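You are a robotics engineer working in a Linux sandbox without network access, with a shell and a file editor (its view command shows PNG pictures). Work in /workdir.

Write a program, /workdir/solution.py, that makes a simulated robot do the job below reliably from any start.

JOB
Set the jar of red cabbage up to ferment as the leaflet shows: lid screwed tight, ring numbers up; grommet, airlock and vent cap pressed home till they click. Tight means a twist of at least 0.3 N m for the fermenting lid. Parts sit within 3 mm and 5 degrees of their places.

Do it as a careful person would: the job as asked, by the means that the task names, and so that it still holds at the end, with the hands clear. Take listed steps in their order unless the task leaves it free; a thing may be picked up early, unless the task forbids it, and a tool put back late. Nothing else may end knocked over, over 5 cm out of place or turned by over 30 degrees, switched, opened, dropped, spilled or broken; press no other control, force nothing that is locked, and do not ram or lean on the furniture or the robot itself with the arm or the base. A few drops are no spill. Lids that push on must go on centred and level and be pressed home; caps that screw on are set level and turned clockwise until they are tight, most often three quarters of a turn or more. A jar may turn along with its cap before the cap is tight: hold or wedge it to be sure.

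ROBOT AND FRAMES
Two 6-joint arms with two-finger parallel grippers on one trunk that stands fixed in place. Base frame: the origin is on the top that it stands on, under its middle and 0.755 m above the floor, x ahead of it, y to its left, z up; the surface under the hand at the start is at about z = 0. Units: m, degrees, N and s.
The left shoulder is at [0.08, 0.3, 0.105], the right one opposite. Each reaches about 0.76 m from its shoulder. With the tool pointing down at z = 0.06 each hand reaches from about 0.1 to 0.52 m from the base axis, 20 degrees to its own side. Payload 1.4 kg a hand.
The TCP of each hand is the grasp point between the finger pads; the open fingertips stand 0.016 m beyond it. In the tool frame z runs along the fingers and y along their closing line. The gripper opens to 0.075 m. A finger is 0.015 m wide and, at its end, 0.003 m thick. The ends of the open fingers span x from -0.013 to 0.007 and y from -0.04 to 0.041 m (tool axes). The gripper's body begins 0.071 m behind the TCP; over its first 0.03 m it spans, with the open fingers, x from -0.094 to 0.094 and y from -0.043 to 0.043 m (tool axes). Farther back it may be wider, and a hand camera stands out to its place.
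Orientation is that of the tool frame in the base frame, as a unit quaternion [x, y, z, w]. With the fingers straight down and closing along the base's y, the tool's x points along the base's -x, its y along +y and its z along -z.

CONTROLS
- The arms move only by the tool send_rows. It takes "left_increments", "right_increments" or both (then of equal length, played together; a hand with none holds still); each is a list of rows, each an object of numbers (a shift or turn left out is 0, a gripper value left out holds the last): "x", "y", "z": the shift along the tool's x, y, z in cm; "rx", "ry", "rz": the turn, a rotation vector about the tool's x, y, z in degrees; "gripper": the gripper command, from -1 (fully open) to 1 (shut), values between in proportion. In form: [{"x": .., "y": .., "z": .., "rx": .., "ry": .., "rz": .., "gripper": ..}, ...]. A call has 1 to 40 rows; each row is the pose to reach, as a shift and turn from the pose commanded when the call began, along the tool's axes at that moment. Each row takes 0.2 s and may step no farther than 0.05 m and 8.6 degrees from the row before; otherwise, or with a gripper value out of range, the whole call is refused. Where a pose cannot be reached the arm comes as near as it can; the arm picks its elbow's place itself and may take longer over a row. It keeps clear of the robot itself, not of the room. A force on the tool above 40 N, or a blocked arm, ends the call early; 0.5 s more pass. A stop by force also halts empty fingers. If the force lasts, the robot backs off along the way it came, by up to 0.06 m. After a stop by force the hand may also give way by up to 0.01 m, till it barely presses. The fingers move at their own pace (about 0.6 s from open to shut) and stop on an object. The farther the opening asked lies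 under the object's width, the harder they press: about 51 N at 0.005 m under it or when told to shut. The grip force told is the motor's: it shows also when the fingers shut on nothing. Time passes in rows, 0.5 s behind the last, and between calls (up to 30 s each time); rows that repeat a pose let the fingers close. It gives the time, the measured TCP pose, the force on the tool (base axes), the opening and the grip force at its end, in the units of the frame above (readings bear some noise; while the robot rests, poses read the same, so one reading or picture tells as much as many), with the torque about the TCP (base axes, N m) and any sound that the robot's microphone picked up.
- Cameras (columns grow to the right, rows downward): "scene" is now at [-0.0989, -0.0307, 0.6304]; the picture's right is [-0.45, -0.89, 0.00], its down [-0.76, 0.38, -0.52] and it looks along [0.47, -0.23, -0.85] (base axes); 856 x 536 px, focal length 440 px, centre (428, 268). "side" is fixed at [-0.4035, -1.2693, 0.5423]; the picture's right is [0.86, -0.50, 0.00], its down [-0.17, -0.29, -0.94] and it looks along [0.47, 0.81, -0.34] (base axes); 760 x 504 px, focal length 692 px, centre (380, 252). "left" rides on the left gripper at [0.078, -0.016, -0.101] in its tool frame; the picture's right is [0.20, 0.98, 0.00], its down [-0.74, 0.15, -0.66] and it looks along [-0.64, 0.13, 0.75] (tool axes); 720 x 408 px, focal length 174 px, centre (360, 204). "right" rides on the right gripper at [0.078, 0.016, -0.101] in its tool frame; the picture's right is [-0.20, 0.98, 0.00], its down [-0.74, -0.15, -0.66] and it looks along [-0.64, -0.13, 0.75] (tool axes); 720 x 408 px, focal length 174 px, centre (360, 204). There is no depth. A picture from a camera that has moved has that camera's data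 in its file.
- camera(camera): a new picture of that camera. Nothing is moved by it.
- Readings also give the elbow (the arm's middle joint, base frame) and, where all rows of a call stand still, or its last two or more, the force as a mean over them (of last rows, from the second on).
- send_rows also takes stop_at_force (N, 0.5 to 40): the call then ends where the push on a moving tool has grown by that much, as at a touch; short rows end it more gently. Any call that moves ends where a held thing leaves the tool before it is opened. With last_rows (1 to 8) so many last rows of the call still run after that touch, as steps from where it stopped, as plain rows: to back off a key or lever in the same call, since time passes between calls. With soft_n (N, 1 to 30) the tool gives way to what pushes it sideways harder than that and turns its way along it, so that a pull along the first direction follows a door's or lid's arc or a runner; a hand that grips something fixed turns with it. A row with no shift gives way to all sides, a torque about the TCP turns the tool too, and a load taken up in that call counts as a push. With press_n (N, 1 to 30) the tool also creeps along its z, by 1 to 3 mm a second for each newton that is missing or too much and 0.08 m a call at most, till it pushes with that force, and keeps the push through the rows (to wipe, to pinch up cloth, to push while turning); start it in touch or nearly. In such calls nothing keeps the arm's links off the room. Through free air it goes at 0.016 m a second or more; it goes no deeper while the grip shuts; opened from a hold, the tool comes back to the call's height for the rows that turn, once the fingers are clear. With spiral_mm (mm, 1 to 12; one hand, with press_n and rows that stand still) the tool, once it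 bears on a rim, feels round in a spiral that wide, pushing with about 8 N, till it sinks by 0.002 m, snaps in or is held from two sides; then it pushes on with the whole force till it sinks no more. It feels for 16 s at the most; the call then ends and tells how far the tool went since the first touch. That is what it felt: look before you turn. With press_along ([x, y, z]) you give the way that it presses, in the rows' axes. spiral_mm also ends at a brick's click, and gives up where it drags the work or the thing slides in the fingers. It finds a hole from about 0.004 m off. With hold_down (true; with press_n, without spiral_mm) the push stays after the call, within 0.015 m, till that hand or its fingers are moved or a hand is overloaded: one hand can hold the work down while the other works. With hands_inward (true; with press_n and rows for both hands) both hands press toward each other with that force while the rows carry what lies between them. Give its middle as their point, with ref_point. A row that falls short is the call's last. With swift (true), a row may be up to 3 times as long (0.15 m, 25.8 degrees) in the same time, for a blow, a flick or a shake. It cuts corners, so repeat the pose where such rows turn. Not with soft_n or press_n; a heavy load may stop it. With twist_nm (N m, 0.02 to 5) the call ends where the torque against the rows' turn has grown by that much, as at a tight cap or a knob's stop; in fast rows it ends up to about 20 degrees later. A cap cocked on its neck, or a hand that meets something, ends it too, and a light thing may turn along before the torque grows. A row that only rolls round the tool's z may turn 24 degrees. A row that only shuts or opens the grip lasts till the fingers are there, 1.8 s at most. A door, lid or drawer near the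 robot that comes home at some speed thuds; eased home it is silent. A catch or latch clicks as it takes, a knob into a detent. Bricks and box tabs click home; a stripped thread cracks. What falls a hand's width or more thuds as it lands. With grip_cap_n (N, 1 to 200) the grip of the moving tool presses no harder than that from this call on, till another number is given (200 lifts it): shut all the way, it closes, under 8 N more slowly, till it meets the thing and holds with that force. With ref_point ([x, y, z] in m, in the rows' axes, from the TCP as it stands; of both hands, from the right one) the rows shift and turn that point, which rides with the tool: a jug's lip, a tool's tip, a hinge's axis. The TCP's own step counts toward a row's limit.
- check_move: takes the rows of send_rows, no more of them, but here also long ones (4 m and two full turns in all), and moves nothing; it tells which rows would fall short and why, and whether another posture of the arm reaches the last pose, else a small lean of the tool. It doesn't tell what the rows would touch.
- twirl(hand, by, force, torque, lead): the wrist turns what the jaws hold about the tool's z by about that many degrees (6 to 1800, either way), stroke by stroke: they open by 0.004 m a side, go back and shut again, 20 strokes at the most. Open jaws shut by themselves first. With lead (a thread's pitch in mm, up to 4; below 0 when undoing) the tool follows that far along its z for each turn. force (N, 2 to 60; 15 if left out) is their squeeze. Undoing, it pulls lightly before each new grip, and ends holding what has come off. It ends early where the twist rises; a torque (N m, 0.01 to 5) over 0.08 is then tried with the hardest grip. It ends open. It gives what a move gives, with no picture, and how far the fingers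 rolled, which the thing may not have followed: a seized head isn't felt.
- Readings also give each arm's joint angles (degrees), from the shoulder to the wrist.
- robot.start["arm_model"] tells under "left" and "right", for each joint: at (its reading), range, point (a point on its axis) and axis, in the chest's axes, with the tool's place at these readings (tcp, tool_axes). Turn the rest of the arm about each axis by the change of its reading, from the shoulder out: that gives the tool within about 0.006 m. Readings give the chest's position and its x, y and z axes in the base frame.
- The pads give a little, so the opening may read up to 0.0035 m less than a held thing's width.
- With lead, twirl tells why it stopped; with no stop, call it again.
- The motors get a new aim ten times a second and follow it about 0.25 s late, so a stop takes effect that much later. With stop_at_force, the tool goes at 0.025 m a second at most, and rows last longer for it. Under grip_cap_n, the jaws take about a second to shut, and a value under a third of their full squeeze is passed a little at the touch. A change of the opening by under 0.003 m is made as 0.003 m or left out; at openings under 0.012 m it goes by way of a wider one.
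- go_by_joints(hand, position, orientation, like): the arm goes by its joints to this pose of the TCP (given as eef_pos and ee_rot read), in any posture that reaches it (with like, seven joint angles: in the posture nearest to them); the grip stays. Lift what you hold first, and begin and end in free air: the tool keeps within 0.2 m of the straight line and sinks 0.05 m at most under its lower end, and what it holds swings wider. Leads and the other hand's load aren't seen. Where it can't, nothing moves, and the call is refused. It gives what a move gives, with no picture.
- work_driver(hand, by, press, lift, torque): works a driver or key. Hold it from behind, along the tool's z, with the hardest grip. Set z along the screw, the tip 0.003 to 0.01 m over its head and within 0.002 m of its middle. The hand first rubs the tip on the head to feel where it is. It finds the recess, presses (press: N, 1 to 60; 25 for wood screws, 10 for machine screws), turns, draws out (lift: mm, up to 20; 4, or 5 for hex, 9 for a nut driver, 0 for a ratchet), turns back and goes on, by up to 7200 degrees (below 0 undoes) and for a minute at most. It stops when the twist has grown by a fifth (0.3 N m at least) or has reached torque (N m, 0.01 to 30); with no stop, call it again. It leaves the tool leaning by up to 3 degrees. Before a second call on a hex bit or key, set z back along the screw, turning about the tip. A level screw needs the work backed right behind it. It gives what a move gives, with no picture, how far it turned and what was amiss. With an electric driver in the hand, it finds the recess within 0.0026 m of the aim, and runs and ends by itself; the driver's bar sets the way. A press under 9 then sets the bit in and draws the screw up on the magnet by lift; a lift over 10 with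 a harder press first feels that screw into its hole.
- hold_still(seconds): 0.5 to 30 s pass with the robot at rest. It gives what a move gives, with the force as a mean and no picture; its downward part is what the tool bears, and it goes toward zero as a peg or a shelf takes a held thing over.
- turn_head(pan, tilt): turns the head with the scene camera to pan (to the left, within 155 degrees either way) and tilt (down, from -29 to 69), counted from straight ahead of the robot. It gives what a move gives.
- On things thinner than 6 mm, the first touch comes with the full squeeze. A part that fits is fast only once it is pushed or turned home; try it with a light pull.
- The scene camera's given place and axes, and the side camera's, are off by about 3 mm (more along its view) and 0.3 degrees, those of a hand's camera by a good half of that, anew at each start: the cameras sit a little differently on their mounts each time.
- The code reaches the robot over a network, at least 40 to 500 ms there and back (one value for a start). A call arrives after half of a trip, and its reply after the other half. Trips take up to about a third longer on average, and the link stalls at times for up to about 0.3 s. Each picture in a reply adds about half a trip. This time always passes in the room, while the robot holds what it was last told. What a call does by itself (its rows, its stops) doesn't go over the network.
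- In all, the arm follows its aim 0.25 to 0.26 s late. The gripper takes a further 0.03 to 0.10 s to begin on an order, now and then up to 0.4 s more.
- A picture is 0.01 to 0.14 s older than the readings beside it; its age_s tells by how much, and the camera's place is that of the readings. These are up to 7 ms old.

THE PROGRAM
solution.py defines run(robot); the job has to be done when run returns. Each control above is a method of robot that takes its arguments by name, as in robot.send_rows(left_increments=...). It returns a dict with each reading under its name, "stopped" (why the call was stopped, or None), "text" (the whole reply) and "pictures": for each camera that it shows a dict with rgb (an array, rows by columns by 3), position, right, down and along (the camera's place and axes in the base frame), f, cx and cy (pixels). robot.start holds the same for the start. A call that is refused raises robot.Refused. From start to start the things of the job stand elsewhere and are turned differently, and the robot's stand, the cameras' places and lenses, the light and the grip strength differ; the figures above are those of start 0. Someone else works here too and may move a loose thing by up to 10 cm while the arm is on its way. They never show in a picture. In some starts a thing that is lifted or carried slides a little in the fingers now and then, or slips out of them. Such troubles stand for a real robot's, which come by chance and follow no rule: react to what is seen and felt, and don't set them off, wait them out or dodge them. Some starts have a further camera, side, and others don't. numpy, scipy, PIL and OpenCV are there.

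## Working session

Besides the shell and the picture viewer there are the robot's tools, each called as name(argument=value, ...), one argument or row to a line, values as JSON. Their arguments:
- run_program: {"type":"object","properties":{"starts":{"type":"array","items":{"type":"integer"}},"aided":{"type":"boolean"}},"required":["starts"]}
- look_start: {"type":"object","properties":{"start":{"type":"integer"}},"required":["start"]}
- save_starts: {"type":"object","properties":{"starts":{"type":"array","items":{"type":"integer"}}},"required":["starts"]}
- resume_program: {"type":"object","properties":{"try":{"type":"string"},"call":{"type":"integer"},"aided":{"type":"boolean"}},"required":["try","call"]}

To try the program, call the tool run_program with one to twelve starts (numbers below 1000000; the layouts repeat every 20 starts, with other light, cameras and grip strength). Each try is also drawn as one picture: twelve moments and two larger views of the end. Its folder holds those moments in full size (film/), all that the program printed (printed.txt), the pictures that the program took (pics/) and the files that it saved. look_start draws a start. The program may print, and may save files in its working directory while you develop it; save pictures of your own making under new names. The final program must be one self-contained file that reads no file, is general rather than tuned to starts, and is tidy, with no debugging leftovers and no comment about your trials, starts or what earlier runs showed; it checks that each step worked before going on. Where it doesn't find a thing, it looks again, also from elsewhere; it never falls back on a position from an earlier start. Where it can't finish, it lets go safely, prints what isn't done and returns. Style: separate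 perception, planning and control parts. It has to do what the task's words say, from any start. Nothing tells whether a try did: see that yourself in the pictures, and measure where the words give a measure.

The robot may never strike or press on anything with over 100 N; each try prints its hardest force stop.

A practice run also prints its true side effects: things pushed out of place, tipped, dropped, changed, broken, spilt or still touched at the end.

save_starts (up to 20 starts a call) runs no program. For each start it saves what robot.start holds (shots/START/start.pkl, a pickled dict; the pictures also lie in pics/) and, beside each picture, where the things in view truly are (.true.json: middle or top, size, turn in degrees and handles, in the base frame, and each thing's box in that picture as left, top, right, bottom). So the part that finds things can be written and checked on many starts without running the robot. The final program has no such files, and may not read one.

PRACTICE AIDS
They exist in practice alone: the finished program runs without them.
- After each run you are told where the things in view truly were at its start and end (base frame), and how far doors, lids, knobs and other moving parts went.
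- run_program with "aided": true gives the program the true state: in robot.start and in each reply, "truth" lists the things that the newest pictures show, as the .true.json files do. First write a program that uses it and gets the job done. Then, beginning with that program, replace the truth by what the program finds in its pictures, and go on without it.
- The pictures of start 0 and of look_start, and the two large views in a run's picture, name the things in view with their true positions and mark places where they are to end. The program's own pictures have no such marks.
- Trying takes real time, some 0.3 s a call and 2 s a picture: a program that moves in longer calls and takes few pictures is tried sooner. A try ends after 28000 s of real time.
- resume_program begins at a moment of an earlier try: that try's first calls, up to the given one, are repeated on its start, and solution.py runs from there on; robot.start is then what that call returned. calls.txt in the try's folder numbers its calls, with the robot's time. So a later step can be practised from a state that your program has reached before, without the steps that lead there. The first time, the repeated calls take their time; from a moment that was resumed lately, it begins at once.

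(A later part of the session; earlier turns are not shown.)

```bash
cd /workdir && sed -n 331,820p src/p7_job.py
```

```text
    def run(self):
        """Gives the hand that holds the part: lifted, unless it sits on its base already."""
        room = self.room
        for _ in range(7):
            grasp, direct = self.plan()
            hand = room.rig.hands[grasp.side]
            self.failed.append(grasp)
            seen = self.approach(hand, grasp)
            if seen is None:
                self.failed.pop()
                continue
            engaged, hold = room.engaged(self.step, room.loose[self.part].T), inverse(hand.tool) @ seen
            across_axis = np.allclose(pinched(grasp.hold), grasp.hold)
            room.take(hand, self.part, pinched(hold) if across_axis else hold, grasp.width)
            if not (direct and engaged):
                hand.glide(backed(hand.tool, HOVER - 10 * MM), 12 * MM)
            if direct:
                return hand
            room.set_down(hand)
            self.views = []
        raise Trouble(f"the {self.part.name} could not be approached")


class Work:
    """A hand at work on a part on the jar, while the other hand's camera watches from the side."""

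    def __init__(self, room, step, hand):
        self.room, self.step, self.hand, self.part = room, step, hand, step.part
        self.watcher, self.frame, self.like = "scene", np.eye(4), hand.tool

    @property
    def base_pose(self):
        """The pose of what the part goes on, as this hand sees it."""
        return self.frame @ self.room.placed[self.step.base].T

    @property
    def axis(self):
        return self.base_pose[:3, Z]

    @property
    def foot(self):
        """The middle of the part's lower end in the tool frame."""
        return apply(self.hand.hold, [(0, 0, -self.part.shape.height / 2)])[0]

    @property
    def offset(self):
        return self.step.offset(self.base_pose, self.hand.tool @ self.hand.hold)

    def tool_at(self, height):
        return tool_for(self.step.goal(self.base_pose, height), self.hand.hold, self.like)

    def post_watcher(self):
        """Brings the free hand's camera to the side of the work; failing that, the head has to watch."""
        room, step, hand = self.room, self.step, self.hand
        tools = np.array([self.tool_at(h) for h in (step.entry, deepest(step, hand.hold), step.entry + 30 * MM)])
        postures = [q for q in hand.model.joints_for(tools) if hand.arm.margin(q) > 0] + [hand.q]
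        radius = min(self.part.shape.radius, step.base.shape.radius)
        height, around = grid(np.array([-30, 0, 0, 25]) * MM - self.part.shape.height / 2, TURNS[::9])
        points = apply(step.goal(self.base_pose, step.entry), Shape.revolve(np.c_[radius + 0 * height, height], around))
        line = unit(np.cross(UP, (tools[0] @ hand.model.lens())[:3, 3]))
        watcher = room.rig.other(hand)
        posted = room.watch(watcher, points, line, 22 * DEG, hand.model.blocks(postures[0], hand.opening),
                            [block for q in postures for block in clearing(hand.model, q, hand.opening)])
        self.watcher = watcher.side if posted else "scene"
        say("  watcher", self.watcher)  # DEV

    def gauge(self, guess, *less_likely):
        """Measures the part, and the plate if that is its base, against the jar from both cameras."""
        room = self.room
        views, marks = [room.look(self.hand.side), room.look(self.watcher)], room.landmarks()
        aiming = self.step.base is PLATE and not room.engaged(self.step, inverse(self.frame) @ guess.T)
        if aiming:
            marks.append(room.placed[PLATE])
        others = room.solids(self.part, *[mark.part for mark in marks])
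        fits = [gauge(start, marks, views, others) for start in (guess, *less_likely)]
        sighting, *marks = max(fits, key=lambda fit: fit[0].quality + 0.08 * (fit is fits[0]))
        note("measure" if guess.held else "inspect", [sighting, *marks], guess.T if guess.held else None)  # DEV
        self.frame = sighting.seen @ inverse(sighting.T)
        if aiming:
            room.placed[PLATE] = bedded(PLATE, marks[-1].T)
        return sighting

    def locate(self):
        """Measures the part where it has been left."""
        room = self.room
        left = Sighting(self.part, room.loose[self.part].T, LOOSE)
        sighting = self.gauge(bedded(self.part, left.T), left) if self.step.finish == "loose" else self.gauge(left)
        room.loose[self.part] = sighting
        sunk = sunk_float(sighting.views) if self.part is FLOAT else None
        if sunk is not None:
            return Sighting(FLOAT, sunk, FIRM)
        if sighting.quality < (FAINT if self.part is PLATE else PLAUSIBLE):
            del room.loose[self.part]
            raise Trouble(f"the {self.part.name} is not where it was left")
        return sighting

    def poise(self, tool, tolerance):
        """Settles the part's foot where it would be with the tool at a pose; its height matters less."""
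        hand = self.hand
        q = hand.joints_for(tool)
        rates = hand.arm.jacobian(hand.model.chain(q), apply(tool, [self.foot])[0])
        measure = np.r_[np.diag([1, 1, 0.4]) @ rates[:3], 0.015 * rates[3:5]]
        hand.settle(q, measure, tolerance, 4)
        say("  poised", measure @ (q - hand.q) / MM)  # DEV

    def stroke(self, tools, forces):
        """Takes the tool through some poses, bearing with a force at the part's foot in each."""
        hand = self.hand
        shares = np.arange(1, 4 * len(tools) + 1) / 4
        ends = np.r_[[hand.q], hand.joints_for(np.array(tools))]
        path, forces = (np.transpose([np.interp(shares, np.arange(len(ends)), column) for column in table.T])
                        for table in (ends, np.r_[[np.zeros(3)], forces]))
        hand.follow(path, hand.model.torques(path, self.foot, forces))

    def push(self, force):
        """Presses the part along its base's axis."""
        hand = self.hand
        hand.press(hand.joints_for(self.tool_at(self.offset[Z])), self.foot, -force * self.axis)
        say("  pushed %.0f" % force, self.offset / MM, hand.reading("wrist_force"), "open %.1f" % (hand.opening / MM), truly(self.part))  # DEV

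    def click(self):
        """Pushes ever harder till the part has clicked, and all under it that had come loose."""
        for force in np.arange(7, strength(self.hand.model, self.hand.tool, self.foot) + 0.1, 3):
            self.push(force)
            if self.room.rig.clicks >= self.room.clicks_due:
                break
        self.push(4)


class Pressing(Work):
    """Presses home, with the fingertips on its top, a part that sits on its base."""

    def __init__(self, room, step, failed):
        top = along_axis(room.loose[step.part].place * UP, UP)
        plan = plan_pressing(room.rig.sight.models, step, top, room.fixed + room.solids(step.part, step.base), failed)
        if plan is None:
            raise Trouble(f"the {step.part.name} cannot be pressed")
        say("pressing", plan.side, "lean %.0f cost %.1f" % (np.arctan2(-plan.hold[0, 2], -plan.hold[2, 2]) / DEG, plan.cost))  # DEV
        super().__init__(room, step, room.rig.hands[plan.side])
        self.hand.hold, self.like = plan.hold, plan.tool
        failed.append(plan)

    def run(self):
        room, hand, step = self.room, self.hand, self.step
        room.park(room.rig.other(hand))
        hand.spread(step.crown)
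        room.move(hand, hand.joints_for(backed(self.like, 20 * MM)))
        self.post_watcher()
        hand.glide(backed(self.like, 7 * MM))
        sighting = self.locate()
        if not room.engaged(step, sighting.T):
            raise Trouble(f"the {self.part.name} does not sit right to be pressed")
        height = step.offset(self.base_pose, sighting.seen)[Z]
        hand.glide(self.tool_at(height + 3 * MM))
        self.poise(self.tool_at(height + 3 * MM), 0.8 * MM)
        self.stroke([self.tool_at(height), self.tool_at(height - 2 * MM)], np.outer((0, -4), self.axis))
        if step.finish == "click":
            self.click()
        hand.ease()
        hand.glide(backed(hand.tool, 18 * MM))
        hand.grip(40 * MM)


class Fitting(Work):
    """Brings a held part home and lets it go."""

    def __init__(self, room, step, hand):
        super().__init__(room, step, hand)
        self.slant = np.clip(2.5 * MM / abs(step.bore), 3 * DEG, 10 * DEG)

    @property
    def engaged(self):
        return self.step.engaged(self.base_pose, self.hand.tool @ self.hand.hold)

    def measure(self, untouched=False):
        """Finds how the part lies in the hand and where its base is. A part that has gone in untouched
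        can hardly have moved in the hand, and may be hidden."""
        hand = self.hand
        untouched = untouched or (self.step.finish == "drop" and self.engaged)
        cov = in_axes_of(hand.tool) @ (UNTOUCHED if untouched else IN_HAND) @ in_axes_of(hand.tool).T
        held = self.gauge(Sighting(self.part, hand.tool @ (hand.hold if untouched else pinched(hand.hold)), cov, held=True))
        if held.quality > FAINT:
            hand.hold = inverse(hand.tool) @ held.seen
        elif not untouched:
            raise Trouble(f"the {self.part.name} is not seen in the hand")
        say("  offset", self.offset / MM, "entry", self.step.entry / MM, "tilt %.1f" % (angle_between(held.axis, UP) / DEG))  # DEV

    def carry(self):
        """Brings the part over its base, anew if it turns out to have slid in the fingers."""
        room, step, hand = self.room, self.step, self.hand
        for _ in range(3):
            planned = hand.hold
            self.like, cost = best_placing(hand.model, step, planned, self.base_pose, room.fixed + room.solids())
            if not np.isfinite(cost):
                break
            above = hand.model.joints_for(np.array([self.tool_at(step.entry + gap * MM) for gap in (26, 20, 14)]))
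            room.park(room.rig.other(hand))
            room.move(hand, above[(hand.arm.margin(above) > 2 * DEG).argmax()])
            self.post_watcher()
            self.measure()
            if angle_between(planned[:3, Z], hand.hold[:3, Z]) < 7 * DEG:
                return
        raise Trouble(f"the {self.part.name} cannot be put in as it is held")

    def sides(self):
        """The sides toward which the arm can dip the part, best first."""
        hand, axis, tool = self.hand, self.axis, self.tool_at(self.step.entry)
        closing = unit(tool[:3, Y] - axis * (tool[:3, Y] @ axis))
        around = TURNS[::9]
        lows = np.outer(np.cos(around), closing) + np.outer(np.sin(around), np.cross(axis, closing))
        tools = np.array([[slanted(tool, self.foot, axis, low, self.slant, 0)] for low in lows])
        cost = Body(hand.model, hand.opening).cost(tools, self.room.obstacles(hand), -1 * MM) + 2 * np.abs(np.sin(around))
        return list(lows[np.argsort(cost)][:np.isfinite(cost).sum()])

    def try_straight(self):
        """Lowers the part as it is to sit."""
        step = self.step
        self.hand.glide(self.tool_at(step.entry + 4 * MM), 6 * MM)
        self.poise(self.tool_at(step.entry + 3 * MM), 1 * MM)
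        self.measure()
        self.poise(self.tool_at(step.entry + 3 * MM), min(0.35 * step.play, 0.7 * MM))
        force = 0 if step.finish == "drop" else 2
        self.stroke([self.tool_at(step.entry - depth * MM) for depth in (2, 8 - force)], np.outer((0, -force), self.axis))

    def try_slanted(self, low):
        """Dips one side of the part past the rim, draws it against the wall there and rights it."""
        step, dip = self.step, abs(self.step.bore) * np.sin(self.slant)
        aside = np.sign(step.bore) * (step.play + 1.5 * MM)

        def tool(height, slant, shift):
            return slanted(self.tool_at(step.entry + height), self.foot, self.axis, low, slant, shift)

        self.hand.glide(tool(dip + 3 * MM, self.slant, aside), 6 * MM)
        self.measure()
        self.poise(tool(dip + 2 * MM, self.slant, aside), 0.7 * MM)
        down, across = -self.axis, -np.sign(step.bore) * low
        self.stroke([tool(-1.5 * MM, self.slant, aside), tool(-2.5 * MM, self.slant, -aside),
                     tool(-4 * MM, 0.3 * self.slant, -0.5 * aside), tool(-6 * MM, 0, 0)],
                    [1.0 * down, 1.5 * down + 2 * across, 3 * down + 1.5 * across, 3 * down])

    def enter(self):
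        """Lowers the part till it overlaps its base; where it catches on the rim, lifts it and aims anew.
        A close fit is entered at a slant, but on the jar only if need be, since that jolts what lies in it."""
        hand, step = self.hand, self.step
        sides, straight_tries = self.sides()[:4], 3 if step.base is JAR else 2 * (step.play > 1.5 * MM)
        for low in [None] * straight_tries + sides + [None] + sides:
            if low is None:
                self.try_straight()
            else:
                self.try_slanted(low)
            say("  lowered", low, self.offset / MM, hand.reading("wrist_force"))  # DEV
            self.measure()
            if self.engaged:
                return
            if self.offset[Z] < step.seat - 6 * MM:
                break
            hand.ease()
            hand.glide(backed(hand.tool, max(step.entry - self.offset[Z], 0) + 6 * MM))
        raise Trouble(f"the {self.part.name} does not go in")

    def centre(self):
        """Lowers a part that nothing guides, again till it is in the middle. The weight takes the plate along."""
        hand, lowest = self.hand, deepest(self.step, self.hand.hold)
        if self.part is WEIGHT:
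            self.room.placed[PLATE] = Sighting(PLATE, home(PLATE), LOOSE)
        for tolerance in np.array([2.5] if self.part is PLATE else [1.2, 1.4, 1.6, 1.8]) * MM:
            hand.glide(self.tool_at(lowest + 3 * MM), 5 * MM)
            self.measure(self.part is PLATE)
            self.poise(self.tool_at(lowest + 2 * MM), 0.5 * MM)
            self.stroke([self.tool_at(lowest - 1.5 * MM)], [-self.axis])
            self.measure(self.part is PLATE)
            if norm(self.offset[:2]) < tolerance:
                break

    def aim_drop(self):
        """Holds a part that is to drop into its place as deep as the fingers can, and in the very middle."""
        lowest = deepest(self.step, self.hand.hold)
        for tolerance in np.array([0.6, 0.7, 0.8, 0.9, 1.1, 1.3]) * MM:
            self.poise(self.tool_at(lowest), 0.4 * MM)
            self.measure()
            middle = (inverse(self.base_pose) @ self.hand.tool @ self.hand.hold)[:2, 3]
            if norm(middle) < tolerance and norm(self.offset[:2]) < tolerance + 0.5 * MM:
                break

    def seat(self):
        """Takes a guided part down till it bears."""
        bearing, height = self.step.seat + THREAD * (self.step.finish == "screw"), self.offset[Z]
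        self.hand.glide(self.tool_at(np.clip(bearing - 2 * MM, height - 15 * MM, height)), 5 * MM)
        self.push(3)
        self.push(5)
        self.measure()

    def strokes(self, sense):
        """Turns the lid on and on (clockwise for a sense of -1), gripping anew where the wrist can go no
        farther. The hand gives way to where the jar holds the lid. After each move it yields how far that went
        and the twist against it, less that of free running."""
        hand, room, twists = self.hand, self.room, [FREE_TWIST]

        def swung(tool, angles):
            return self.base_pose @ turn(Z, angles) @ inverse(self.base_pose) @ tool

        def free(direction):
            angles = direction * np.arange(0, 44) * 5 * DEG
            tools = np.stack([swung(self.tool_at(h), angles[1:]) for h in (self.step.seat, self.offset[Z])], 1)
            body, obstacles = Body(hand.model, hand.width + 10 * MM), room.obstacles(hand, LID)
            able = np.isfinite(body.cost(tools, obstacles, least_margin=3.5 * DEG))
            able[:2] |= able[2] & np.isfinite(body.cost(tools[:2], obstacles, -2 * MM, DEG))
            return angles[:np.logical_and.accumulate(able).sum() + 1]

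        for _ in range(10):
            start, frame = hand.tool, self.frame
            self.like = start
            before, gone, span, twist = hand.q, 0.0, abs(free(sense)[-1]), 0.0
            while gone < span - DEG:
                step = min(span - gone, (19.5 if twist < 0.08 else 5 if twist < 0.22 else 2) * DEG)
                path = []
                for angle in gone + np.linspace(0, step, int(step / (7 * DEG)) + 2)[1:]:
                    self.like = swung(start, sense * angle)
                    path.append(hand.joints_for(self.tool_at(self.offset[Z] - 0.3 * MM)))
                hand.follow(np.array(path), hand.model.torques(np.array(path), self.foot, -4 * UP), before, 0)
                before, gone = path[-1], gone + step
                self.frame = pose(0.5 * self.base_pose[:3, :2] @ self.offset[:2]) @ self.frame
                twists.append(-sense * hand.twist(self.base_pose[:3, 3]))
                twist = twists[-1] - np.clip(np.percentile(twists, 35), 0.05, 0.25)
                say("  turned %.0f lag %.1f twist %.2f net %.2f" % (gone / DEG, difference(hand.tool, self.like)[5] / DEG, twists[-1], twist), self.offset / MM, hand.reading("wrist_force"))  # DEV
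                yield step, twist
            room.release(hand, frame=self.frame)
            self.like = hand.tool
            tools = swung(self.tool_at(self.offset[Z]), free(-sense))
            tools = pose(np.linspace(0, (frame - self.frame)[:3, 3], len(tools))) @ tools
            self.frame = frame
            hand.follow(hand.joints_for(tools))
            hand.reach(tools[-1], (1, 1, 1), 1.2 * MM)
            hand.grip(0, 5)
            room.take(hand, LID, inverse(hand.tool) @ self.frame @ room.loose[LID].T, hand.width)
            self.measure()

    def screw(self, task):
        """Turns the lid till it is tight. If it binds early, it is cocked: then it is turned back and started anew."""
        self.room.park(self.room.rig.other(self.hand))
        self.watcher = "scene"
        for _ in range(3):
            before = 0.0
            for step, twist in self.strokes(-1):
                task.turned += step
                if twist > TIGHT and before > TIGHT / 3:
                    break
                before = twist
            else:
                break
            if task.turned > 240 * DEG:
                task.tight = True
                return
            for step, _ in self.strokes(1):
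                task.turned -= step
                if task.turned < -60 * DEG:
                    break
            task.turned = 0.0
        raise Trouble("the lid does not get tight")

    def run(self, task):
        if self.engaged:
            self.post_watcher()
            self.measure()
        else:
            self.carry()
            self.enter()
        if self.step.finish == "loose":
            self.centre()
        elif self.step.finish == "drop":
            self.aim_drop()
        else:
            self.seat()
        if self.step.finish == "screw":
            self.screw(task)
        if self.part is AIRLOCK:
            self.click()
        self.room.release(self.hand, (10 if self.step.finish in ("loose", "screw") else 20) * MM, self.frame)
        self.room.withdraw(self.hand)
        if self.step.finish == "screw":
            self.post_watcher()


class Task:
    """One step of the leaflet. It is taken up from wherever its part is, till it is seen to be done."""

    def __init__(self, room, step):
        self.room, self.step, self.part = room, step, step.part
        self.turned, self.tight = 0.0, False
        self.grasps, self.pressings = [], []
        if step.finish == "click":
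            room.clicks_due = max(room.clicks_due, room.rig.clicks) + 1

    @property
    def fast(self):
        """Whether the part has been made fast, as far as it has to be."""
        clicked = self.room.rig.clicks >= self.room.clicks_due
        return {"click": clicked, "screw": self.tight}.get(self.step.finish, True)

    def check_place(self, sighting, attempt):
        """Raises Trouble unless the part is seen in its place. One that has clicked or is tight can be nowhere else."""
        miss = sighting.place - home(self.part)[:3, 3]
        slack = 3 * MM if self.part in (WEIGHT, RING) else 4.5 * MM
        aside = min(slack, (1.6 + 0.3 * attempt) * MM) if self.part is WEIGHT else slack
        tilt = angle_between(sighting.axis, UP)
        say("  ended", miss / MM, "tilt %.1f" % (tilt / DEG), "fast", self.fast)  # DEV
        if norm(miss[:2]) > aside or abs(miss[Z]) > slack or tilt > max(4.5 * DEG, 0.6 * slack / self.part.shape.radius):
            raise Trouble(f"the {self.part.name} is not in its place")

    def put_in(self):
        """Does what is left to do to the part, and gives a sighting of it after that."""
        room, step = self.room, self.step
        known, work = room.find(self.part), None
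        engaged = room.engaged(step, known.T)
        if engaged and step.finish == "drop" and known.place[Z] < home(self.part)[Z, 3] + 4 * MM:
            return known
        if not (engaged and step.finish in ("click", "set")):
            work = Fitting(room, step, Pick(room, step, self.grasps).run())
            work.run(self)
        if work is None or not self.fast:
            work = Pressing(room, step, self.pressings)
            work.run()
        return work.locate()

    def attempt(self, number):
        room, step = self.room, self.step
        if number:
            room.empty_hands()
            if step.finish == "drop" and self.part in room.loose and room.loose[self.part].aloft:
                del room.loose[self.part]
        self.check_place(self.put_in(), number)
        if step is LEAFLET[-1]:
            room.empty_hands()
        if not self.fast and len(self.pressings) < MOST_PRESSINGS:
            raise Trouble(f"the {self.part.name} did not click")
        if not self.fast:
            print(f"The {self.part.name} is in its place and was pressed hard, but no click was heard.")
            room.clicks_due = room.rig.clicks
        seen = room.loose.pop(self.part)
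        room.placed[self.part] = bedded(PLATE, seen.T) if self.part is PLATE else Sighting(self.part, home(self.part), FIRM)

    def run(self):
        missed = 0
        for number in range(ATTEMPTS):
            try:
                return self.attempt(number)
            except SNAGS as trouble:
                say("TROUBLE", trouble, truly(self.part), "" if isinstance(trouble, Trouble) else __import__("traceback").format_exc())  # DEV
                missed += isinstance(trouble, Missing)
                if number == ATTEMPTS - 1 or missed == 2:
                    raise


def prepare(robot):
    """Finds the board, if need be with the head turned, and then the parts."""
    rig = Rig(robot)
    pictures = dict(robot.start["pictures"])
    for pan, tilt in HEAD_TURNS:
        if rig.sight.anchor(pictures["scene"]):
            room = Room(rig)
            begin(room)  # DEV
            room.survey(pictures)
            return room
        rig.call("turn_head", pan=pan, tilt=tilt)
        pictures["scene"] = rig.picture("scene")
    raise Trouble("the board is nowhere to be seen")


def run(robot):
    room, to_do = None, list(LEAFLET)
    try:
        room = prepare(robot)
        to_do = [step for step in to_do if step.part not in room.placed]  # DEV
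        while to_do:
            mark(to_do[0])  # DEV
            Task(room, to_do[0]).run()
            to_do.pop(0)
    except SNAGS as trouble:
        print(f"Not done: {', '.join(step.part.name for step in to_do)} ({trouble})")
    try:
        if room:
            room.empty_hands()
    except SNAGS as trouble:
        print(f"The hands are not clear: {trouble}")
    finish()  # DEV
```

```bash
cd /workdir && cat dev/hooks.py dev/e_drop.py dev/sum.sh dev/sec.sh dev/ed.py; ls dev; ls runs | tail -40
```

```text
# ---- dev hooks
import pickle as _pk, time as _time
np.set_printoptions(linewidth=200,precision=2,suppress=True)
_LOG=[]; _TRUTH={}; _txt=open('log.txt','w'); _G={'calls':0,'tag':'survey','rows':[],'n':0}
def say(*a): print(*a,file=_txt,flush=True)
_call=Rig.call
def _c(self,control,**k):
    _G['calls']+=1
    r=_call(self,control,**k)
    if 'clock' in r: _G['moved']=_G['calls']
    for t in r.get('truth',[]) or []: _TRUTH[t['name']]=dict(t,at=_G['calls'])
    if r.get('stopped'): say('STOPPED',r['stopped'])
    for key in r:
        if key not in self.robot.start and key not in('pictures',) and 'mean force' not in key and 'joints allow' not in key and key not in('taken','stops so far'): say('  key',key,r[key])
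    for w in ('click','thud','crack','sound'):
        if w in r.get('text',''): say('  SOUND',[l for l in r['text'].split('\n') if w in l]); break
    return r
Rig.call=_c
_look=Rig.look
_pf=open('log.pkl','wb')
def _l(self,camera,things=(),picture=None):
    p=picture or self.picture(camera)
    v=_look(self,camera,things,p)
    p=dict(p); p['rgb']=cv2.imencode('.png',p['rgb'],[cv2.IMWRITE_PNG_COMPRESSION,1])[1]
    v.n=len(_LOG); _LOG.append(1)
    _pk.dump(dict(tag=_G['tag'],cam=camera,pic=p,last={k:x for k,x in self.readings.items() if k not in('pictures','text','truth')},truth=dict(_TRUTH),T=v.T,cov=v.cov,fit=v.fit,base=self.sight.base,
        gain=np.median(self.sight.gains[camera],0) if self.sight.gains[camera] else 1,states={k:m.state.copy() for k,m in self.sight.models.items()},blocks=[(b.corners,b.planes) for b in v.blocks]),_pf); _pf.flush()
    if v.fit<0.6: say('  pic',v.n,camera,'fit %.2f'%v.fit)
    return v
Rig.look=_l
def begin(room):
    _G['room']=room; st=room.rig.robot.start
    _pk.dump({k:v for k,v in st.items() if k!='pictures'},open('start.pkl','wb'))
    for t in st.get('truth',[]) or []: _TRUTH[t['name']]=dict(t,at=0)
def _key(r): return '%.1f_%.4f_%.4f'%(r['clock'],r['left_eef_pos'][0],r['right_eef_pos'][0])
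def save_state():
    room=_G['room']; rig=room.rig; st=rig.robot.start
    d=dict(start={k:st[k] for k in('arm_model','chest position')},pictures={c:st['pictures'][c] for c in SIDES},base=rig.sight.base,gains=rig.sight.gains,
        models={k:{a:getattr(m,a) for a in('state','cov','seen_at') if hasattr(m,a)} for k,m in rig.sight.models.items()},
        hands={k:{a:getattr(h,a) for a in('aim','bias','way','load','lost')} for k,h in rig.hands.items()},calls=_G.get('moved',0),truth=_TRUTH,
        loose={p.name:(s.T,s.cov) for p,s in room.loose.items()},placed={p.name:(s.T,s.cov) for p,s in room.placed.items()})
    _pk.dump(d,open('state_%s.pkl'%_key(rig.readings),'wb'))
_prepare=prepare
def prepare(robot):
    if robot.start['clock']<1: return _prepare(robot)
    import glob
    num=lambda k: np.array([float(x) for x in k.split('_')])*(.002,1,1)
    f=min(glob.glob('/workdir/runs/*/state_*.pkl'),key=lambda f: norm(num(f.split('state_')[1][:-4])-num(_key(robot.start))))
    say('resumed',_key(robot.start),f); d=_pk.load(open(f,'rb'))
    robot.start.update(d['start']); robot.start['pictures']=d['pictures']; rig=Rig(robot); S=rig.sight; S.base,S.gains=d['base'],d['gains']
    S.models={l.name:ArmModel(S.arms[l.name],S.base,l.told) for l in S.lenses.values()}; S.models['scene']=HeadModel(S.base)
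    for k,x in d['models'].items(): S.models[k].__dict__.update(x)
    for k,x in d['hands'].items(): rig.hands[k].__dict__.update(x)
    room=Room(rig); P={p.name:p for p in(*PARTS,JAR)}; _G['calls']=d['calls']; _TRUTH.update(d['truth'])
    room.loose,room.placed=({P[n]:Sighting(P[n],*x) for n,x in d[k].items()} for k in('loose','placed'))
    rig.clicks=room.clicks_due=sum(s.finish=='click' and s.part in room.placed for s in LEAFLET)
    begin(room); return room
def mark(step):
    _G['tag']=step.part.name; _G['rows']=[]; _G['n']=LEAFLET.index(step)+1; save_state()
    say('==',step.part.name,'t=%.0f'%_G['room'].rig.readings['clock'],'resume at',_G.get('moved',0),'cpu %.0f'%_time.process_time())
def in_tool(tool,goal):
    d=difference(tool,goal); return np.r_[goal[:3,:3].T@d[:3]/MM,goal[:3,:3].T@d[3:]/DEG]
def tell(s):
    out='%s q%.2f (m%.2f s%.2f sh%.1f) at %s tilt %.1f'%(s.part.name.split()[-1],s.quality,s.match,s.sharp,s.shown,np.round(s.place/MM,1),angle_between(s.axis,UP)/DEG)
    t=_TRUTH.get({'jar':'jar of red cabbage'}.get(s.part.name,s.part.name)); b=_TRUTH.get('fermenting board')
    if t and b and s.part is not JAR: out+=' | true %s tilt %s%s'%(np.round((np.array(t['centre'])-np.r_[b['centre'][:2],0])/MM),t['tilt'],'' if t['at']>=_G['calls']-2 else ' (old)')
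    return out
def _crop(v,ss,size=230):
    c=v.project(ss[0].place[None])[0]; r=max(ss[0].part.shape.reach*1.45,.028)*v.focal/v.depth(ss[0].place)*max(1,norm(ss[0].place-v.eye)/v.depth(ss[0].place))**.7
    sc=size/2/r; up=unit(v.project(ss[0].place[None]+UP*1e-3)[0]-c); R=np.array([[-up[1],up[0]],[-up[0],-up[1]]])*sc
    M=np.c_[R,size/2-R@c]
    im=cv2.warpAffine((np.clip(v.image/255,0,1)**.75*255).astype(np.uint8),M,(size,size),flags=cv2.INTER_CUBIC)
    for q,col in zip(ss,[(255,0,255)]+[(0,255,255)]*9):
        P=q.part.shape.outline(q.T,v.eye)[0]; ok=v.sees(P,[o.solid for o in ss if o is not q])
        for p in v.project(P[ok])@M[:,:2].T+M[:,2]: cv2.circle(im,(int(p[0]*16),int(p[1]*16)),11,col,-1,cv2.LINE_AA,4)
    return im
_ff=open('fits.pkl','wb')
def note(label,ss,expected=None):
    vs={}
    for s in ss:
        for e in getattr(s,'edges',[]): vs.setdefault(e.view.n,e.view)
    say(' ',label,'c%d'%_G['calls'],'pics',list(vs),tell(ss[0]),*(['moved',in_tool(ss[0].seen@turn(Z,0),expected)[:5]] if expected is not None else []))
    if ss[1:]: say('      ',*['%s s%.2f sh%.1f'%(s.part.name.split()[-1],s.sharp,s.shown)+(str(np.round(s.place/MM,1)) if s.part is PLATE else '') for s in ss[1:]],'cam',np.round(difference(ss[0].seen,ss[0].T)[:3]/MM,1))
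    _pk.dump(dict(label=label,tag=_G['tag'],parts=[(s.part.name,s.T,s.quality) for s in ss],views={n:v.T for n,v in vs.items()}),_ff); _ff.flush()
    for n,v in list(vs.items())[:1 if label=='look' else 2]:
        im=_crop(v,ss); cv2.putText(im,'%s %d'%(label,n),(3,14),0,.45,(255,255,0),1); _G['rows'].append(im)
    ims=_G['rows'][-30:]; ims=ims+[np.zeros_like(ims[0])]*(-len(ims)%6) if ims else []
    if ims: cv2.imwrite('ov%d.jpg'%_G['n'],np.vstack([np.hstack(ims[i:i+6]) for i in range(0,len(ims),6)])[...,::-1])
def truly(part):
    t=_TRUTH.get(part.name); b=_TRUTH.get('fermenting board')
    return 'true %s tilt %s%s'%(np.round((np.array(t['centre'])-np.r_[b['centre'][:2],0])/MM),t['tilt'],'' if t['at']>=_G['calls']-2 else ' (old)') if t and b else ''
def finish():
    room=_G.get('room')
    if room:
        room.rig.picture('scene'); say('== end t=%.0f cpu %.0f calls %d'%(room.rig.readings['clock'],_time.process_time(),_G['calls']))
        for st in LEAFLET: say('  FINAL',st.part.name,truly(st.part))
_run=run
def run(robot):
    try: _run(robot)
    except Exception as e:
        import traceback; say(traceback.format_exc()); print('CRASH',repr(e)[:80])

# ---- dev: drop injection
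_DROP={}
_send=Hand.send
def _s(self,aims,gripper=None,**options):
    part=self.part; room=_G.get('room')
    if 'rng' not in _DROP:
        st=self.rig.robot.start; rng=_DROP['rng']=np.random.default_rng(int(abs(st['left_eef_pos'][2]*1e4)+abs(st['right_eef_pos'][0])*1e8+st['pictures']['scene']['rgb'].sum())%2**31 if st['clock']<1 else int(_time.time()))
        for p in PARTS: _DROP[p]=rng.uniform(.02,.4) if rng.uniform()<DROP_RATE.get(p,DROP_RATE[None]) else np.inf
    if part and gripper is None and np.isfinite(_DROP[part]) and not room.engaged(STEP_OF[part],self.tool@self.hold):
        P=self.arm.forward(np.r_[[self.aim],aims])[:,:3,3]; gone=np.cumsum(norm(np.diff(P,axis=0)))
        if gone[-1]>_DROP[part]:
            k=int((gone>_DROP[part]).argmax()); _DROP[part]=np.inf
            if k: _send(self,aims[:k])
            say('  DROP',part.name,'from',np.round((self.tool@self.hold)[:3,3]/MM),'resume at',_G['calls']+2)
            try: _send(self,np.r_[aims[k:k+1],aims[k:k+1]],float(1-2*(self.width+5*MM)/FULL_OPENING),grip_cap_n=200)
            except Interrupted: pass
            _send(self,np.array([self.aim]*6))
            self.aim,self.way,self.load,self.lost=self.q+self.bias,np.zeros(6),np.zeros(6),True
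            raise Interrupted('dropped on purpose')
        _DROP[part]-=gone[-1]
    _send(self,aims,gripper,**options)
Hand.send=_s
DROP_RATE={None:.4}
#!/bin/bash
# sum.sh NNN : troubles and final offsets of a batch
for d in /workdir/runs/$1_*; do echo "--- $(basename $d) $(grep '^== end' $d/log.txt)"; grep -E "^==|TROUBLE|LOST|Trace|Error|thud|crack|sunk|setting|DROP|on jar|not on the" $d/log.txt | grep -v SOUND | awk '/^==/{t=$0;next}{if(t){split(t,a," t=");print " ["a[1]" t="a[2]"]";t=""} print}' | sed 's/; the commanded pose is now the measured one//' | cut -c1-${2:-150}
grep FINAL $d/log.txt | sed -E 's/.*true \[ *(-?[0-9]+)\. +(-?[0-9]+)\. +(-?[0-9]+)\.\] tilt ([0-9]+).*/\1,\2,\3t\4/' | xargs echo "  final"; done
#!/bin/bash
# sec.sh run pattern : prints one step's section of the log
awk -v p="$2" '/^== /{on=($0 ~ p)} on' /workdir/runs/$1/log.txt | cut -c1-${3:-170}
P0,P1,P1Z,P2,P3,P4,P5,P6,P7=['/workdir/src/'+n+'.py' for n in 'p0_geometry p1_things p1_z_parts p2_robot p3_views p4_parts p5_plan p6_control p7_job'.split()]
def sub(path, old, new):
    s=open(path).read(); assert s.count(old)==1,(path,old,s.count(old))
    open(path,'w').write(s.replace(old,new))
base0.py
build.sh
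cal1.pkl
cal1.py
cal2.py
calcol.py
calfin.py
calsec.py
dropped1.txt
e1.py
e2.py
e3.py
e4.py
e5.py
e6.py
e7.py
e8.py
e9.py
e_common.py
e_drop.py
e_lid.py
ed.py
hooks.py
lib.py
mkset.py
mock.py
mock_more.py
mont.py
moved.py
poses.pkl
sec.sh
set
src_026
src_027
src_029
sum.sh
t1.py
t10.py
t11.py
t12.py
t13.py
t14.py
t15.py
t16.py
t17.py
t18.py
t19.py
t2.py
t20.py
t21.py
t22.py
t23.py
t24.py
t3.py
t30.py
t31.py
t32.py
t33.py
t34.py
t35.py
t4.py
t40.py
t41.py
t42.py
t43.py
t44.py
t45.py
t46.py
t47.py
t48.py
t5.py
t50.py
t51.py
t52.py
t6.py
t60.py
t7.py
t70.py
t71.py
t72.py
t73.py
t8.py
t9.py
vis0.py
026_start76
026_start77
027_start46
027_start64
027_start69
027_start74
027_start76
027_start77
027_start78
027_start79
027_start88
027_start90
027_start92
027_start95
028_start92
029_start100
029_start101
029_start102
029_start103
029_start105
029_start107
029_start111
029_start113
029_start69
029_start86
029_start92
029_start96
030_start107
031_start107
031_start114
031_start115
031_start118
031_start119
031_start120
031_start121
031_start122
031_start124
031_start126
031_start128
031_start130
```

```bash
cd /workdir && cp -r src dev/src_031 && dev/sum.sh 031 170 2>&1 | head -220
```

```text
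--- 031_start107 == end t=2540 cpu 1173 calls 812
 [== press plate t=37 resume at 18 cpu 24]
  DROP press plate from [-39. 139. 103.] resume at 33
TROUBLE dropped on purpose true [-41. 140.  33.] tilt 0 
  LOST press plate
  not on the jar
 [== fermenting lid t=313 resume at 166 cpu 49]
  DROP fermenting lid from [ -0.  24. 192.] resume at 185
TROUBLE dropped on purpose true [-10. 117.  37.] tilt 180 
  LOST fermenting lid
  not on the jar
  not on the jar
  not on the jar
  not on the jar
  not on the jar
  not on the jar
TROUBLE the fingers do not get round the fermenting lid true [ 8. 97. 38.] tilt 174 
  not on the jar
TROUBLE the fingers do not get round the fermenting lid true [ 9. 97. 38.] tilt 175 
  not on the jar
  not on the jar
  not on the jar
  not on the jar
  not on the jar
TROUBLE the fingers do not get round the fermenting lid true [ 9. 91. 38.] tilt 175 
TROUBLE the fingers do not get round the fermenting lid true [15. 90. 37.] tilt 178 
TROUBLE the fingers do not get round the fermenting lid true [16. 89. 37.] tilt 177 
TROUBLE the fingers do not get round the fermenting lid true [19. 89. 37.] tilt 179 
TROUBLE the fingers do not get round the fermenting lid true [22. 88. 37.] tilt 179 
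  final 0,1,113t0 1,1,111t0 22,88,37t180 -130,-124,14t20 -114,-57,21t0 183,-146,16t90 12,-196,26t0 95,-34,18t0
--- 031_start114 == end t=958 cpu 116 calls 533
 [== stoneware weight t=104 resume at 56 cpu 29]
  DROP stoneware weight from [ 58. 212.  90.] resume at 73
TROUBLE dropped on purpose true [ 58. 212.  28.] tilt 0 
  LOST stoneware weight
  not on the jar
 [== day counter ring t=404 resume at 233 cpu 54]
  setting down at [ -70. -130.   17.] [ 0. -0.  1.] cost 5.318895089965406
 [== airlock float t=692 resume at 395 cpu 86]
  DROP airlock float from [   8. -158.   84.] resume at 411
TROUBLE dropped on purpose true [   8. -158.   26.] tilt 0 
  LOST airlock float
    sunk float -0.011 [-2.8 -1.2 -3. ]
  not on the jar
    sunk float 0.042 [ 0.4   0.4  -0.75]
  final -1,0,113t0 0,0,111t0 0,0,146t0 0,1,164t0 0,0,171t0 0,0,203t0 0,1,212t0 0,0,239t0
--- 031_start115 == end t=1349 cpu 483 calls 506
 [== press plate t=34 resume at 18 cpu 20]
  DROP press plate from [-74. 206. 158.] resume at 34
  key heard thud
TROUBLE dropped on purpose true [-76. 207.  33.] tilt 0 
  LOST press plate
  not on the jar
 [== stoneware weight t=195 resume at 98 cpu 35]
  DROP stoneware weight from [ 74.  22. 192.] resume at 115
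TROUBLE dropped on purpose true [89. 21. 28.] tilt 0 
  LOST stoneware weight
  not on the jar
  setting down at [-60.  140.   27.5] [0. 0. 1.] cost 3.661860552940424
 [== fermenting lid t=418 resume at 218 cpu 75]
  DROP fermenting lid from [ 21.  38. 189.] resume at 233
TROUBLE dropped on purpose true [156. 154.  29.] tilt 135 
  LOST fermenting lid
  not on the jar
TROUBLE the fingers do not get round the fermenting lid true [151. 139.  29.] tilt 155 
  not on the jar
TROUBLE the fermenting lid could not be approached true [225.  87.  25.] tilt 180 
  not on the jar
TROUBLE the fermenting lid is nowhere to be seen true [225.  87.  25.] tilt 180 
  not on the jar
TROUBLE the fermenting lid is nowhere to be seen true [225.  87.  25.] tilt 180 
  final -1,0,113t0 0,0,111t0 225,87,25t180 102,-47,17t0 65,-174,21t0 -3,-229,28t90 59,-224,26t0 -35,-334,6t0
--- 031_start118 == end t=1098 cpu 162 calls 500
 [== fermenting lid t=190 resume at 94 cpu 38]
  DROP fermenting lid from [  4. 244. 135.] resume at 110
  key heard thud
TROUBLE dropped on purpose true [  9. 239.  37.] tilt 0 
  LOST fermenting lid
  not on the jar
 [== airlock t=646 resume at 325 cpu 76]
  DROP airlock from [ 117. -287.   81.] resume at 342
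TROUBLE dropped on purpose true [ 545. -369. -521.] tilt 99 
  key heard thud, thud
  LOST airlock
  not on the jar
TROUBLE the airlock is nowhere to be seen true [ 694. -397. -739.] tilt 90 
  not on the jar
TROUBLE no hand can take the airlock true [ 694. -397. -739.] tilt 90 
  not on the jar
TROUBLE the airlock is nowhere to be seen true [ 694. -397. -739.] tilt 90 
  final -1,1,113t0 -1,0,111t0 0,0,146t0 0,0,164t0 0,0,171t0 694,-397,-739t90 -92,-3,26t0 125,-191,16t34
--- 031_start119 == end t=1094 cpu 137 calls 590
 [== press plate t=34 resume at 18 cpu 20]
  DROP press plate from [ -0.  -0. 182.] resume at 36
TROUBLE dropped on purpose true [  0.   0. 113.] tilt 0 
  LOST press plate
  on jar c46 pics [17, 18, 19] plate q0.44 (m0.29 s0.54 sh2.7) at [  0.1   0.6 115.5] tilt 1.4 | true [  0.   0. 113.] tilt 0
 [== grommet t=523 resume at 313 cpu 64]
  setting down at [ 60.  140.   20.5] [-0.  0.  1.] cost 4.731824193866932
 [== airlock float t=746 resume at 427 cpu 95]
  DROP airlock float from [ 86.   1. 271.] resume at 443
  key heard thud
TROUBLE dropped on purpose true [213.  10.  10.] tilt 90 
  LOST airlock float
    sunk float -0.009 [-2.4 -0.  -3. ]
  not on the jar
  setting down at [ 40.  200.   21.8] [ 0.87  0.5  -0.  ] cost 6.323062553717845
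    sunk float 0.083 [-1.2  -1.6   0.75]
  final 0,2,113t0 1,2,111t0 0,1,146t0 -1,0,165t0 0,1,171t0 0,1,203t0 -1,-1,212t0 0,1,239t0
--- 031_start120 == end t=1398 cpu 205 calls 580
 [== press plate t=39 resume at 18 cpu 27]
  DROP press plate from [  5.  18. 186.] resume at 33
TROUBLE dropped on purpose true [  0.  -2. 113.] tilt 0 
  LOST press plate
  on jar c42 pics [15, 16, 17] plate q0.43 (m0.32 s0.51 sh3.0) at [ -0.8  -2.3 115.2] tilt 2.0 | true [  0.  -2. 113.] tilt 0
 [== fermenting lid t=353 resume at 150 cpu 54]
  DROP fermenting lid from [  5. 304.  55.] resume at 168
TROUBLE dropped on purpose true [  5. 303.  37.] tilt 0 
  LOST fermenting lid
  not on the jar
 [== day counter ring t=633 resume at 291 cpu 74]
  DROP day counter ring from [  64. -105.  222.] resume at 308
  key heard thud
TROUBLE dropped on purpose true [  61. -107.   30.] tilt 31 
  LOST day counter ring
  not on the jar
TROUBLE no hand can take the day counter ring true [  61. -107.   30.] tilt 31 
  not on the jar
  not on the jar
TROUBLE the day counter ring is nowhere to be seen true [  61. -107.   30.] tilt 31 
  on jar c480 pics [190] ring q0.47 (m0.48 s0.96 sh0.2) at [-25.2  -6.4 124.6] tilt 28.7 | true [  61. -107.   30.] tilt 31
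  not on the jar
TROUBLE the day counter ring is nowhere to be seen true [  61. -107.   30.] tilt 31 
  final -1,-1,113t0 -1,0,111t0 0,0,146t0 61,-107,30t31 -79,27,21t0 -54,-457,16t90 -99,-187,26t0 127,-30,15t30
--- 031_start121 == end t=962 cpu 111 calls 501
 [== stoneware weight t=108 resume at 52 cpu 24]
  DROP stoneware weight from [  6.   3. 155.] resume at 78
TROUBLE dropped on purpose true [ -1.   0. 111.] tilt 0 
  LOST stoneware weight
  on jar c88 pics [34, 35] weight q0.80 (m0.68 s0.88 sh1.2) at [ -0.7  -0.7 109.8] tilt 0.5 | true [ -1.   0. 111.] tilt 0
 [== grommet t=445 resume at 249 cpu 55]
  DROP grommet from [ -1.  -1. 175.] resume at 275
TROUBLE dropped on purpose true [  0.  -1. 172.] tilt 0 
 [== airlock t=545 resume at 301 cpu 62]
  DROP airlock from [135. -56. 179.] resume at 318
  key heard thud
TROUBLE dropped on purpose true [188. -48.  16.] tilt 90 
  LOST airlock
  not on the jar
  setting down at [-40. 200.  27.] [0.5  0.87 0.  ] cost 3.5440688583975004
 [== airlock float t=781 resume at 404 cpu 92]
    sunk float 0.106 [0.8  0.8  0.75]
  final 0,-1,113t0 1,0,111t0 0,0,146t0 0,0,164t0 0,0,171t0 0,0,203t0 1,1,212t0 0,0,239t0
--- 031_start122 == end t=2129 cpu 225 calls 1158
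 [== stoneware weight t=114 resume at 56 cpu 27]
TROUBLE the stoneware weight is not in its place true [ -2.   0. 111.] tilt 0 
 [== airlock float t=644 resume at 363 cpu 70]
  DROP airlock float from [-82.   1. 181.] resume at 380
  key heard thud
TROUBLE dropped on purpose true [-101.   36.   22.] tilt 90 
  LOST airlock float
    sunk float -0.006 [ 0.8   0.4  -2.25]
  not on the jar
    sunk float 0.091 [-0.4  -1.2   0.75]
 [== vent cap t=838 resume at 452 cpu 90]
  DROP vent cap from [-20. -69. 198.] resume at 468
  key heard thud
TROUBLE dropped on purpose true [ 168. -374.    6.] tilt 180 
  LOST vent cap
  not on the jar
TROUBLE the vent cap does not go in true [  1.   2. 254.] tilt 179 
  setting down at [ 60.  140.   31.1] [ 0.5  -0.87 -0.  ] cost 13.656892228202732
TROUBLE the vent cap does not go in true [  4.  -2. 253.] tilt 179 
  setting down at [-60.  140.   31.1] [-0.87 -0.5  -0.  ] cost 5.552014822837437
TROUBLE the vent cap does not go in true [  3.  -6. 254.] tilt 177 
  setting down at [-40.  200.   31.1] [0. 1. 0.] cost 6.715898874206157
TROUBLE the vent cap does not go in true [  3.   4. 253.] tilt 179 
  setting down at [ 60.  140.   31.1] [ 0.5  -0.87 -0.  ] cost 13.486515581630076
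TROUBLE the fingers do not get round the vent cap true [ 58. 139.  32.] tilt 90 
TROUBLE the fingers do not get round the vent cap true [ 58. 139.  32.] tilt 90 
  setting down at [-40.  200.   31.1] [-0.5   0.87  0.  ] cost 6.695208299992267
TROUBLE the vent cap does not go in true [  3.  -4. 254.] tilt 178 
  setting down at [ 60.  140.   17.5] [ 0. -0.  1.] cost 4.716804635468746
  final 0,0,113t0 0,0,111t0 0,0,146t0 0,-1,164t0 0,0,171t0 0,0,203t0 0,-1,212t0 62,139,18t180
--- 031_start124 == end t=338 cpu 122 calls 114
 [== press plate t=36 resume at 18 cpu 30]
  DROP press plate from [-43.  68. 182.] resume at 34
TROUBLE dropped on purpose true [-87. 124.  29.] tilt 128 
  LOST press plate
  not on the jar
TROUBLE stopped in row 9 (left hand): the force on the tool passed its limit at 43 N (the readings are from after the stop) true [-106.  150.   30.] tilt 135 
TROUBLE send_rows was refused: row 1 steps farther than a row can; nothing moved true [-124.  169.   32.] tilt 150 
TROUBLE send_rows was refused: row 1 steps farther than a row can; nothing moved true [-124.  169.   32.] tilt 150 
TROUBLE send_rows was refused: row 1 steps farther than a row can; nothing moved true [-124.  169.   32.] tilt 150 (old) 
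TROUBLE send_rows was refused: row 1 steps farther than a row can; nothing moved true [-124.  169.   32.] tilt 150 (old) 
TROUBLE send_rows was refused: row 1 steps farther than a row can; nothing moved true [-124.  169.   32.] tilt 150 (old) 
TROUBLE send_rows was refused: row 1 steps farther than a row can; nothing moved true [-124.  169.   32.] tilt 150 (old) 
  final -123,169,32t150 149,69,22t12 -44,231,37t0 9,-331,12t15 -91,-255,21t0 96,-1,28t90 101,-85,26t0 54,-224,18t0
--- 031_start126 == end t=989 cpu 124 calls 543
 [== day counter ring t=316 resume at 193 cpu 47]
  setting down at [-60. 140.  17.] [-0.  0.  1.] cost 6.772426867636025
  DROP day counter ring from [ -52. -197.  106.] resume at 215
TROUBLE dropped on purpose true [ -78. -169.   17.] tilt 0 
  LOST day counter ring
  not on the jar
 [== grommet t=486 resume at 274 cpu 70]
  DROP grommet from [133. -85.  59.] resume at 289
TROUBLE dropped on purpose true [ 164. -150.   10.] tilt 54 
  LOST grommet
  not on the jar
 [== airlock float t=746 resume at 411 cpu 98]
  DROP airlock float from [ -20. -210.   96.] resume at 427
TROUBLE dropped on purpose true [ -23. -211.   26.] tilt 0 
  LOST airlock float
    sunk float -0.008 [1.2 0.4 0. ]
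  not on the jar
    sunk float 0.059 [-0.4 -0.8  0. ]
  final -1,2,113t0 -1,1,111t0 0,1,146t0 0,1,164t0 0,1,171t0 0,1,203t0 0,1,212t0 0,1,239t0
--- 031_start128 == end t=1239 cpu 275 calls 546
 [== stoneware weight t=102 resume at 55 cpu 25]
```

```bash
cd /workdir && dev/sec.sh 031_start124 "press plate" 200 | head -90; cat runs/031_start124/calls.txt | tail -30 | cut -c1-250
```

```text
== press plate t=36 resume at 18 cpu 30
grasp direct left lean 22 width 12 cost 1.5
  look c23 pics [12, 4, 8] plate q0.87 (m0.95 s0.82 sh2.7) at [-49.4 101.2  33. ] tilt 0.4 | true [-51. 101.  33.] tilt 0
  look c25 pics [13, 12] plate q0.82 (m0.90 s0.76 sh2.0) at [-49.2 100.3  33. ] tilt 0.3 | true [-51. 101.  33.] tilt 0
  at grasp [-0.44 -0.48 -0.53 -0.02  0.11 -0.14]
  look c27 pics [14, 13, 12] plate q0.86 (m0.86 s0.85 sh3.0) at [-49.7 100.9  33.1] tilt 0.2 | true [-51. 101.  33.] tilt 0
  at grasp [-0.07 -0.31 -0.27  0.02  0.92  0.28]
  closed 11.8 force 25.4
  DROP press plate from [-43.  68. 182.] resume at 34
TROUBLE dropped on purpose true [-87. 124.  29.] tilt 128 
  LOST press plate
  not on the jar
spot press plate plate q0.88 (m0.88 s0.88 sh3.0) at [-85.9 123.5  28.3] tilt 128.4 | true [-87. 124.  29.] tilt 128
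closer 3 plate q0.78 (m0.73 s0.82 sh5.0) at [-84.4 124.5  27.4] tilt 128.3 | true [-87. 124.  29.] tilt 128 False
grasp SHIFT left lean 144 width 12 cost 60.6
  look c71 pics [30, 27, 19] plate q0.93 (m0.92 s0.94 sh3.0) at [-84.5 123.7  27.3] tilt 128.6 | true [-87. 124.  29.] tilt 128
  look c73 pics [31, 27, 30] plate q0.92 (m0.92 s0.92 sh3.0) at [-84.4 123.2  26.9] tilt 128.6 | true [-87. 124.  29.] tilt 128
  at grasp [-4.84  0.05  1.53  0.07 -0.97 -0.49]
  gone 32 true [-104.  146.   29.] tilt 128
spot press plate plate q0.47 (m0.37 s0.54 sh1.6) at [-101.6  145.4   27.9] tilt 126.1 | true [-104.  146.   29.] tilt 128
closer 3 plate q0.61 (m0.51 s0.67 sh4.1) at [-103.1  147.2   26.7] tilt 128.6 | true [-104.  147.   29.] tilt 128 False
grasp SHIFT left lean -132 width 12 cost 61.4
  look c86 pics [37, 35, 34] plate q0.65 (m0.56 s0.72 sh2.9) at [-103.7  147.1   26.3] tilt 128.4 | true [-104.  147.   29.] tilt 128
  look c88 pics [38, 35, 34] plate q0.66 (m0.56 s0.73 sh2.9) at [-103.7  147.1   26.2] tilt 128.3 | true [-104.  147.   29.] tilt 128
STOPPED stopped in row 9 (left hand): the force on the tool passed its limit at 43 N (the readings are from after the stop); the commanded pose is now the measured one
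  key stopped in row 9 (left hand) the force on the tool passed its limit at 43 N (the readings are from after the stop); the commanded pose is now the measured one
TROUBLE stopped in row 9 (left hand): the force on the tool passed its limit at 43 N (the readings are from after the stop); the commanded pose is now the measured one true [-106.  150.   30.] tilt 13
closer 3 plate q0.46 (m0.37 s0.52 sh4.7) at [-102.5  146.9   28.5] tilt 126.0 | true [-104.  148.   29.] tilt 128 False
spot press plate plate q0.68 (m0.58 s0.74 sh2.7) at [-102.9  147.8   26.4] tilt 128.7 | true [-104.  148.   29.] tilt 128
grasp SHIFT left lean -132 width 12 cost 61.5
  look c101 pics [42] plate q0.85 (m0.90 s0.85 sh1.0) at [-103.8  148.    26.2] tilt 128.7 | true [-104.  148.   29.] tilt 128
  look c103 pics [43, 35, 39] plate q0.51 (m0.33 s0.62 sh2.8) at [-102.3  146.5   28.4] tilt 125.6 | true [-104.  148.   29.] tilt 128
  at grasp [  9.12  -0.05 -37.38   0.29  -0.59  -0.08]
  look c105 pics [44, 35, 39] plate q0.47 (m0.30 s0.58 sh2.7) at [-102.3  146.6   28.6] tilt 125.4 | true [-104.  149.   28.] tilt 129
TROUBLE send_rows was refused: row 1 steps farther than a row can; nothing moved true [-124.  169.   32.] tilt 150 
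TROUBLE send_rows was refused: row 1 steps farther than a row can; nothing moved true [-124.  169.   32.] tilt 150 
TROUBLE send_rows was refused: row 1 steps farther than a row can; nothing moved true [-124.  169.   32.] tilt 150 (old) 
TROUBLE send_rows was refused: row 1 steps farther than a row can; nothing moved true [-124.  169.   32.] tilt 150 (old) 
TROUBLE send_rows was refused: row 1 steps farther than a row can; nothing moved true [-124.  169.   32.] tilt 150 (old) 
TROUBLE send_rows was refused: row 1 steps farther than a row can; nothing moved true [-124.  169.   32.] tilt 150 (old) 
78 214.4 s send_rows
79 214.6 s camera
80 219.2 s send_rows
81 227.5 s send_rows
82 227.7 s camera
83 228.0 s camera
84 257.7 s send_rows
85 261.8 s send_rows
86 261.9 s camera
87 265.0 s send_rows
88 265.1 s camera
89 268.9 s send_rows
90 271.0 s send_rows
91 271.9 s go_by_joints
92 276.0 s send_rows
93 280.9 s send_rows
94 281.1 s camera
95 285.8 s send_rows
96 293.6 s send_rows
97 293.7 s camera
98 294.1 s camera
99 323.8 s send_rows
100 327.8 s send_rows
101 328.0 s camera
102 331.0 s send_rows
103 331.1 s camera
104 334.9 s send_rows
105 335.1 s camera
106 338.5 s send_rows
107 339.9 s camera
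```

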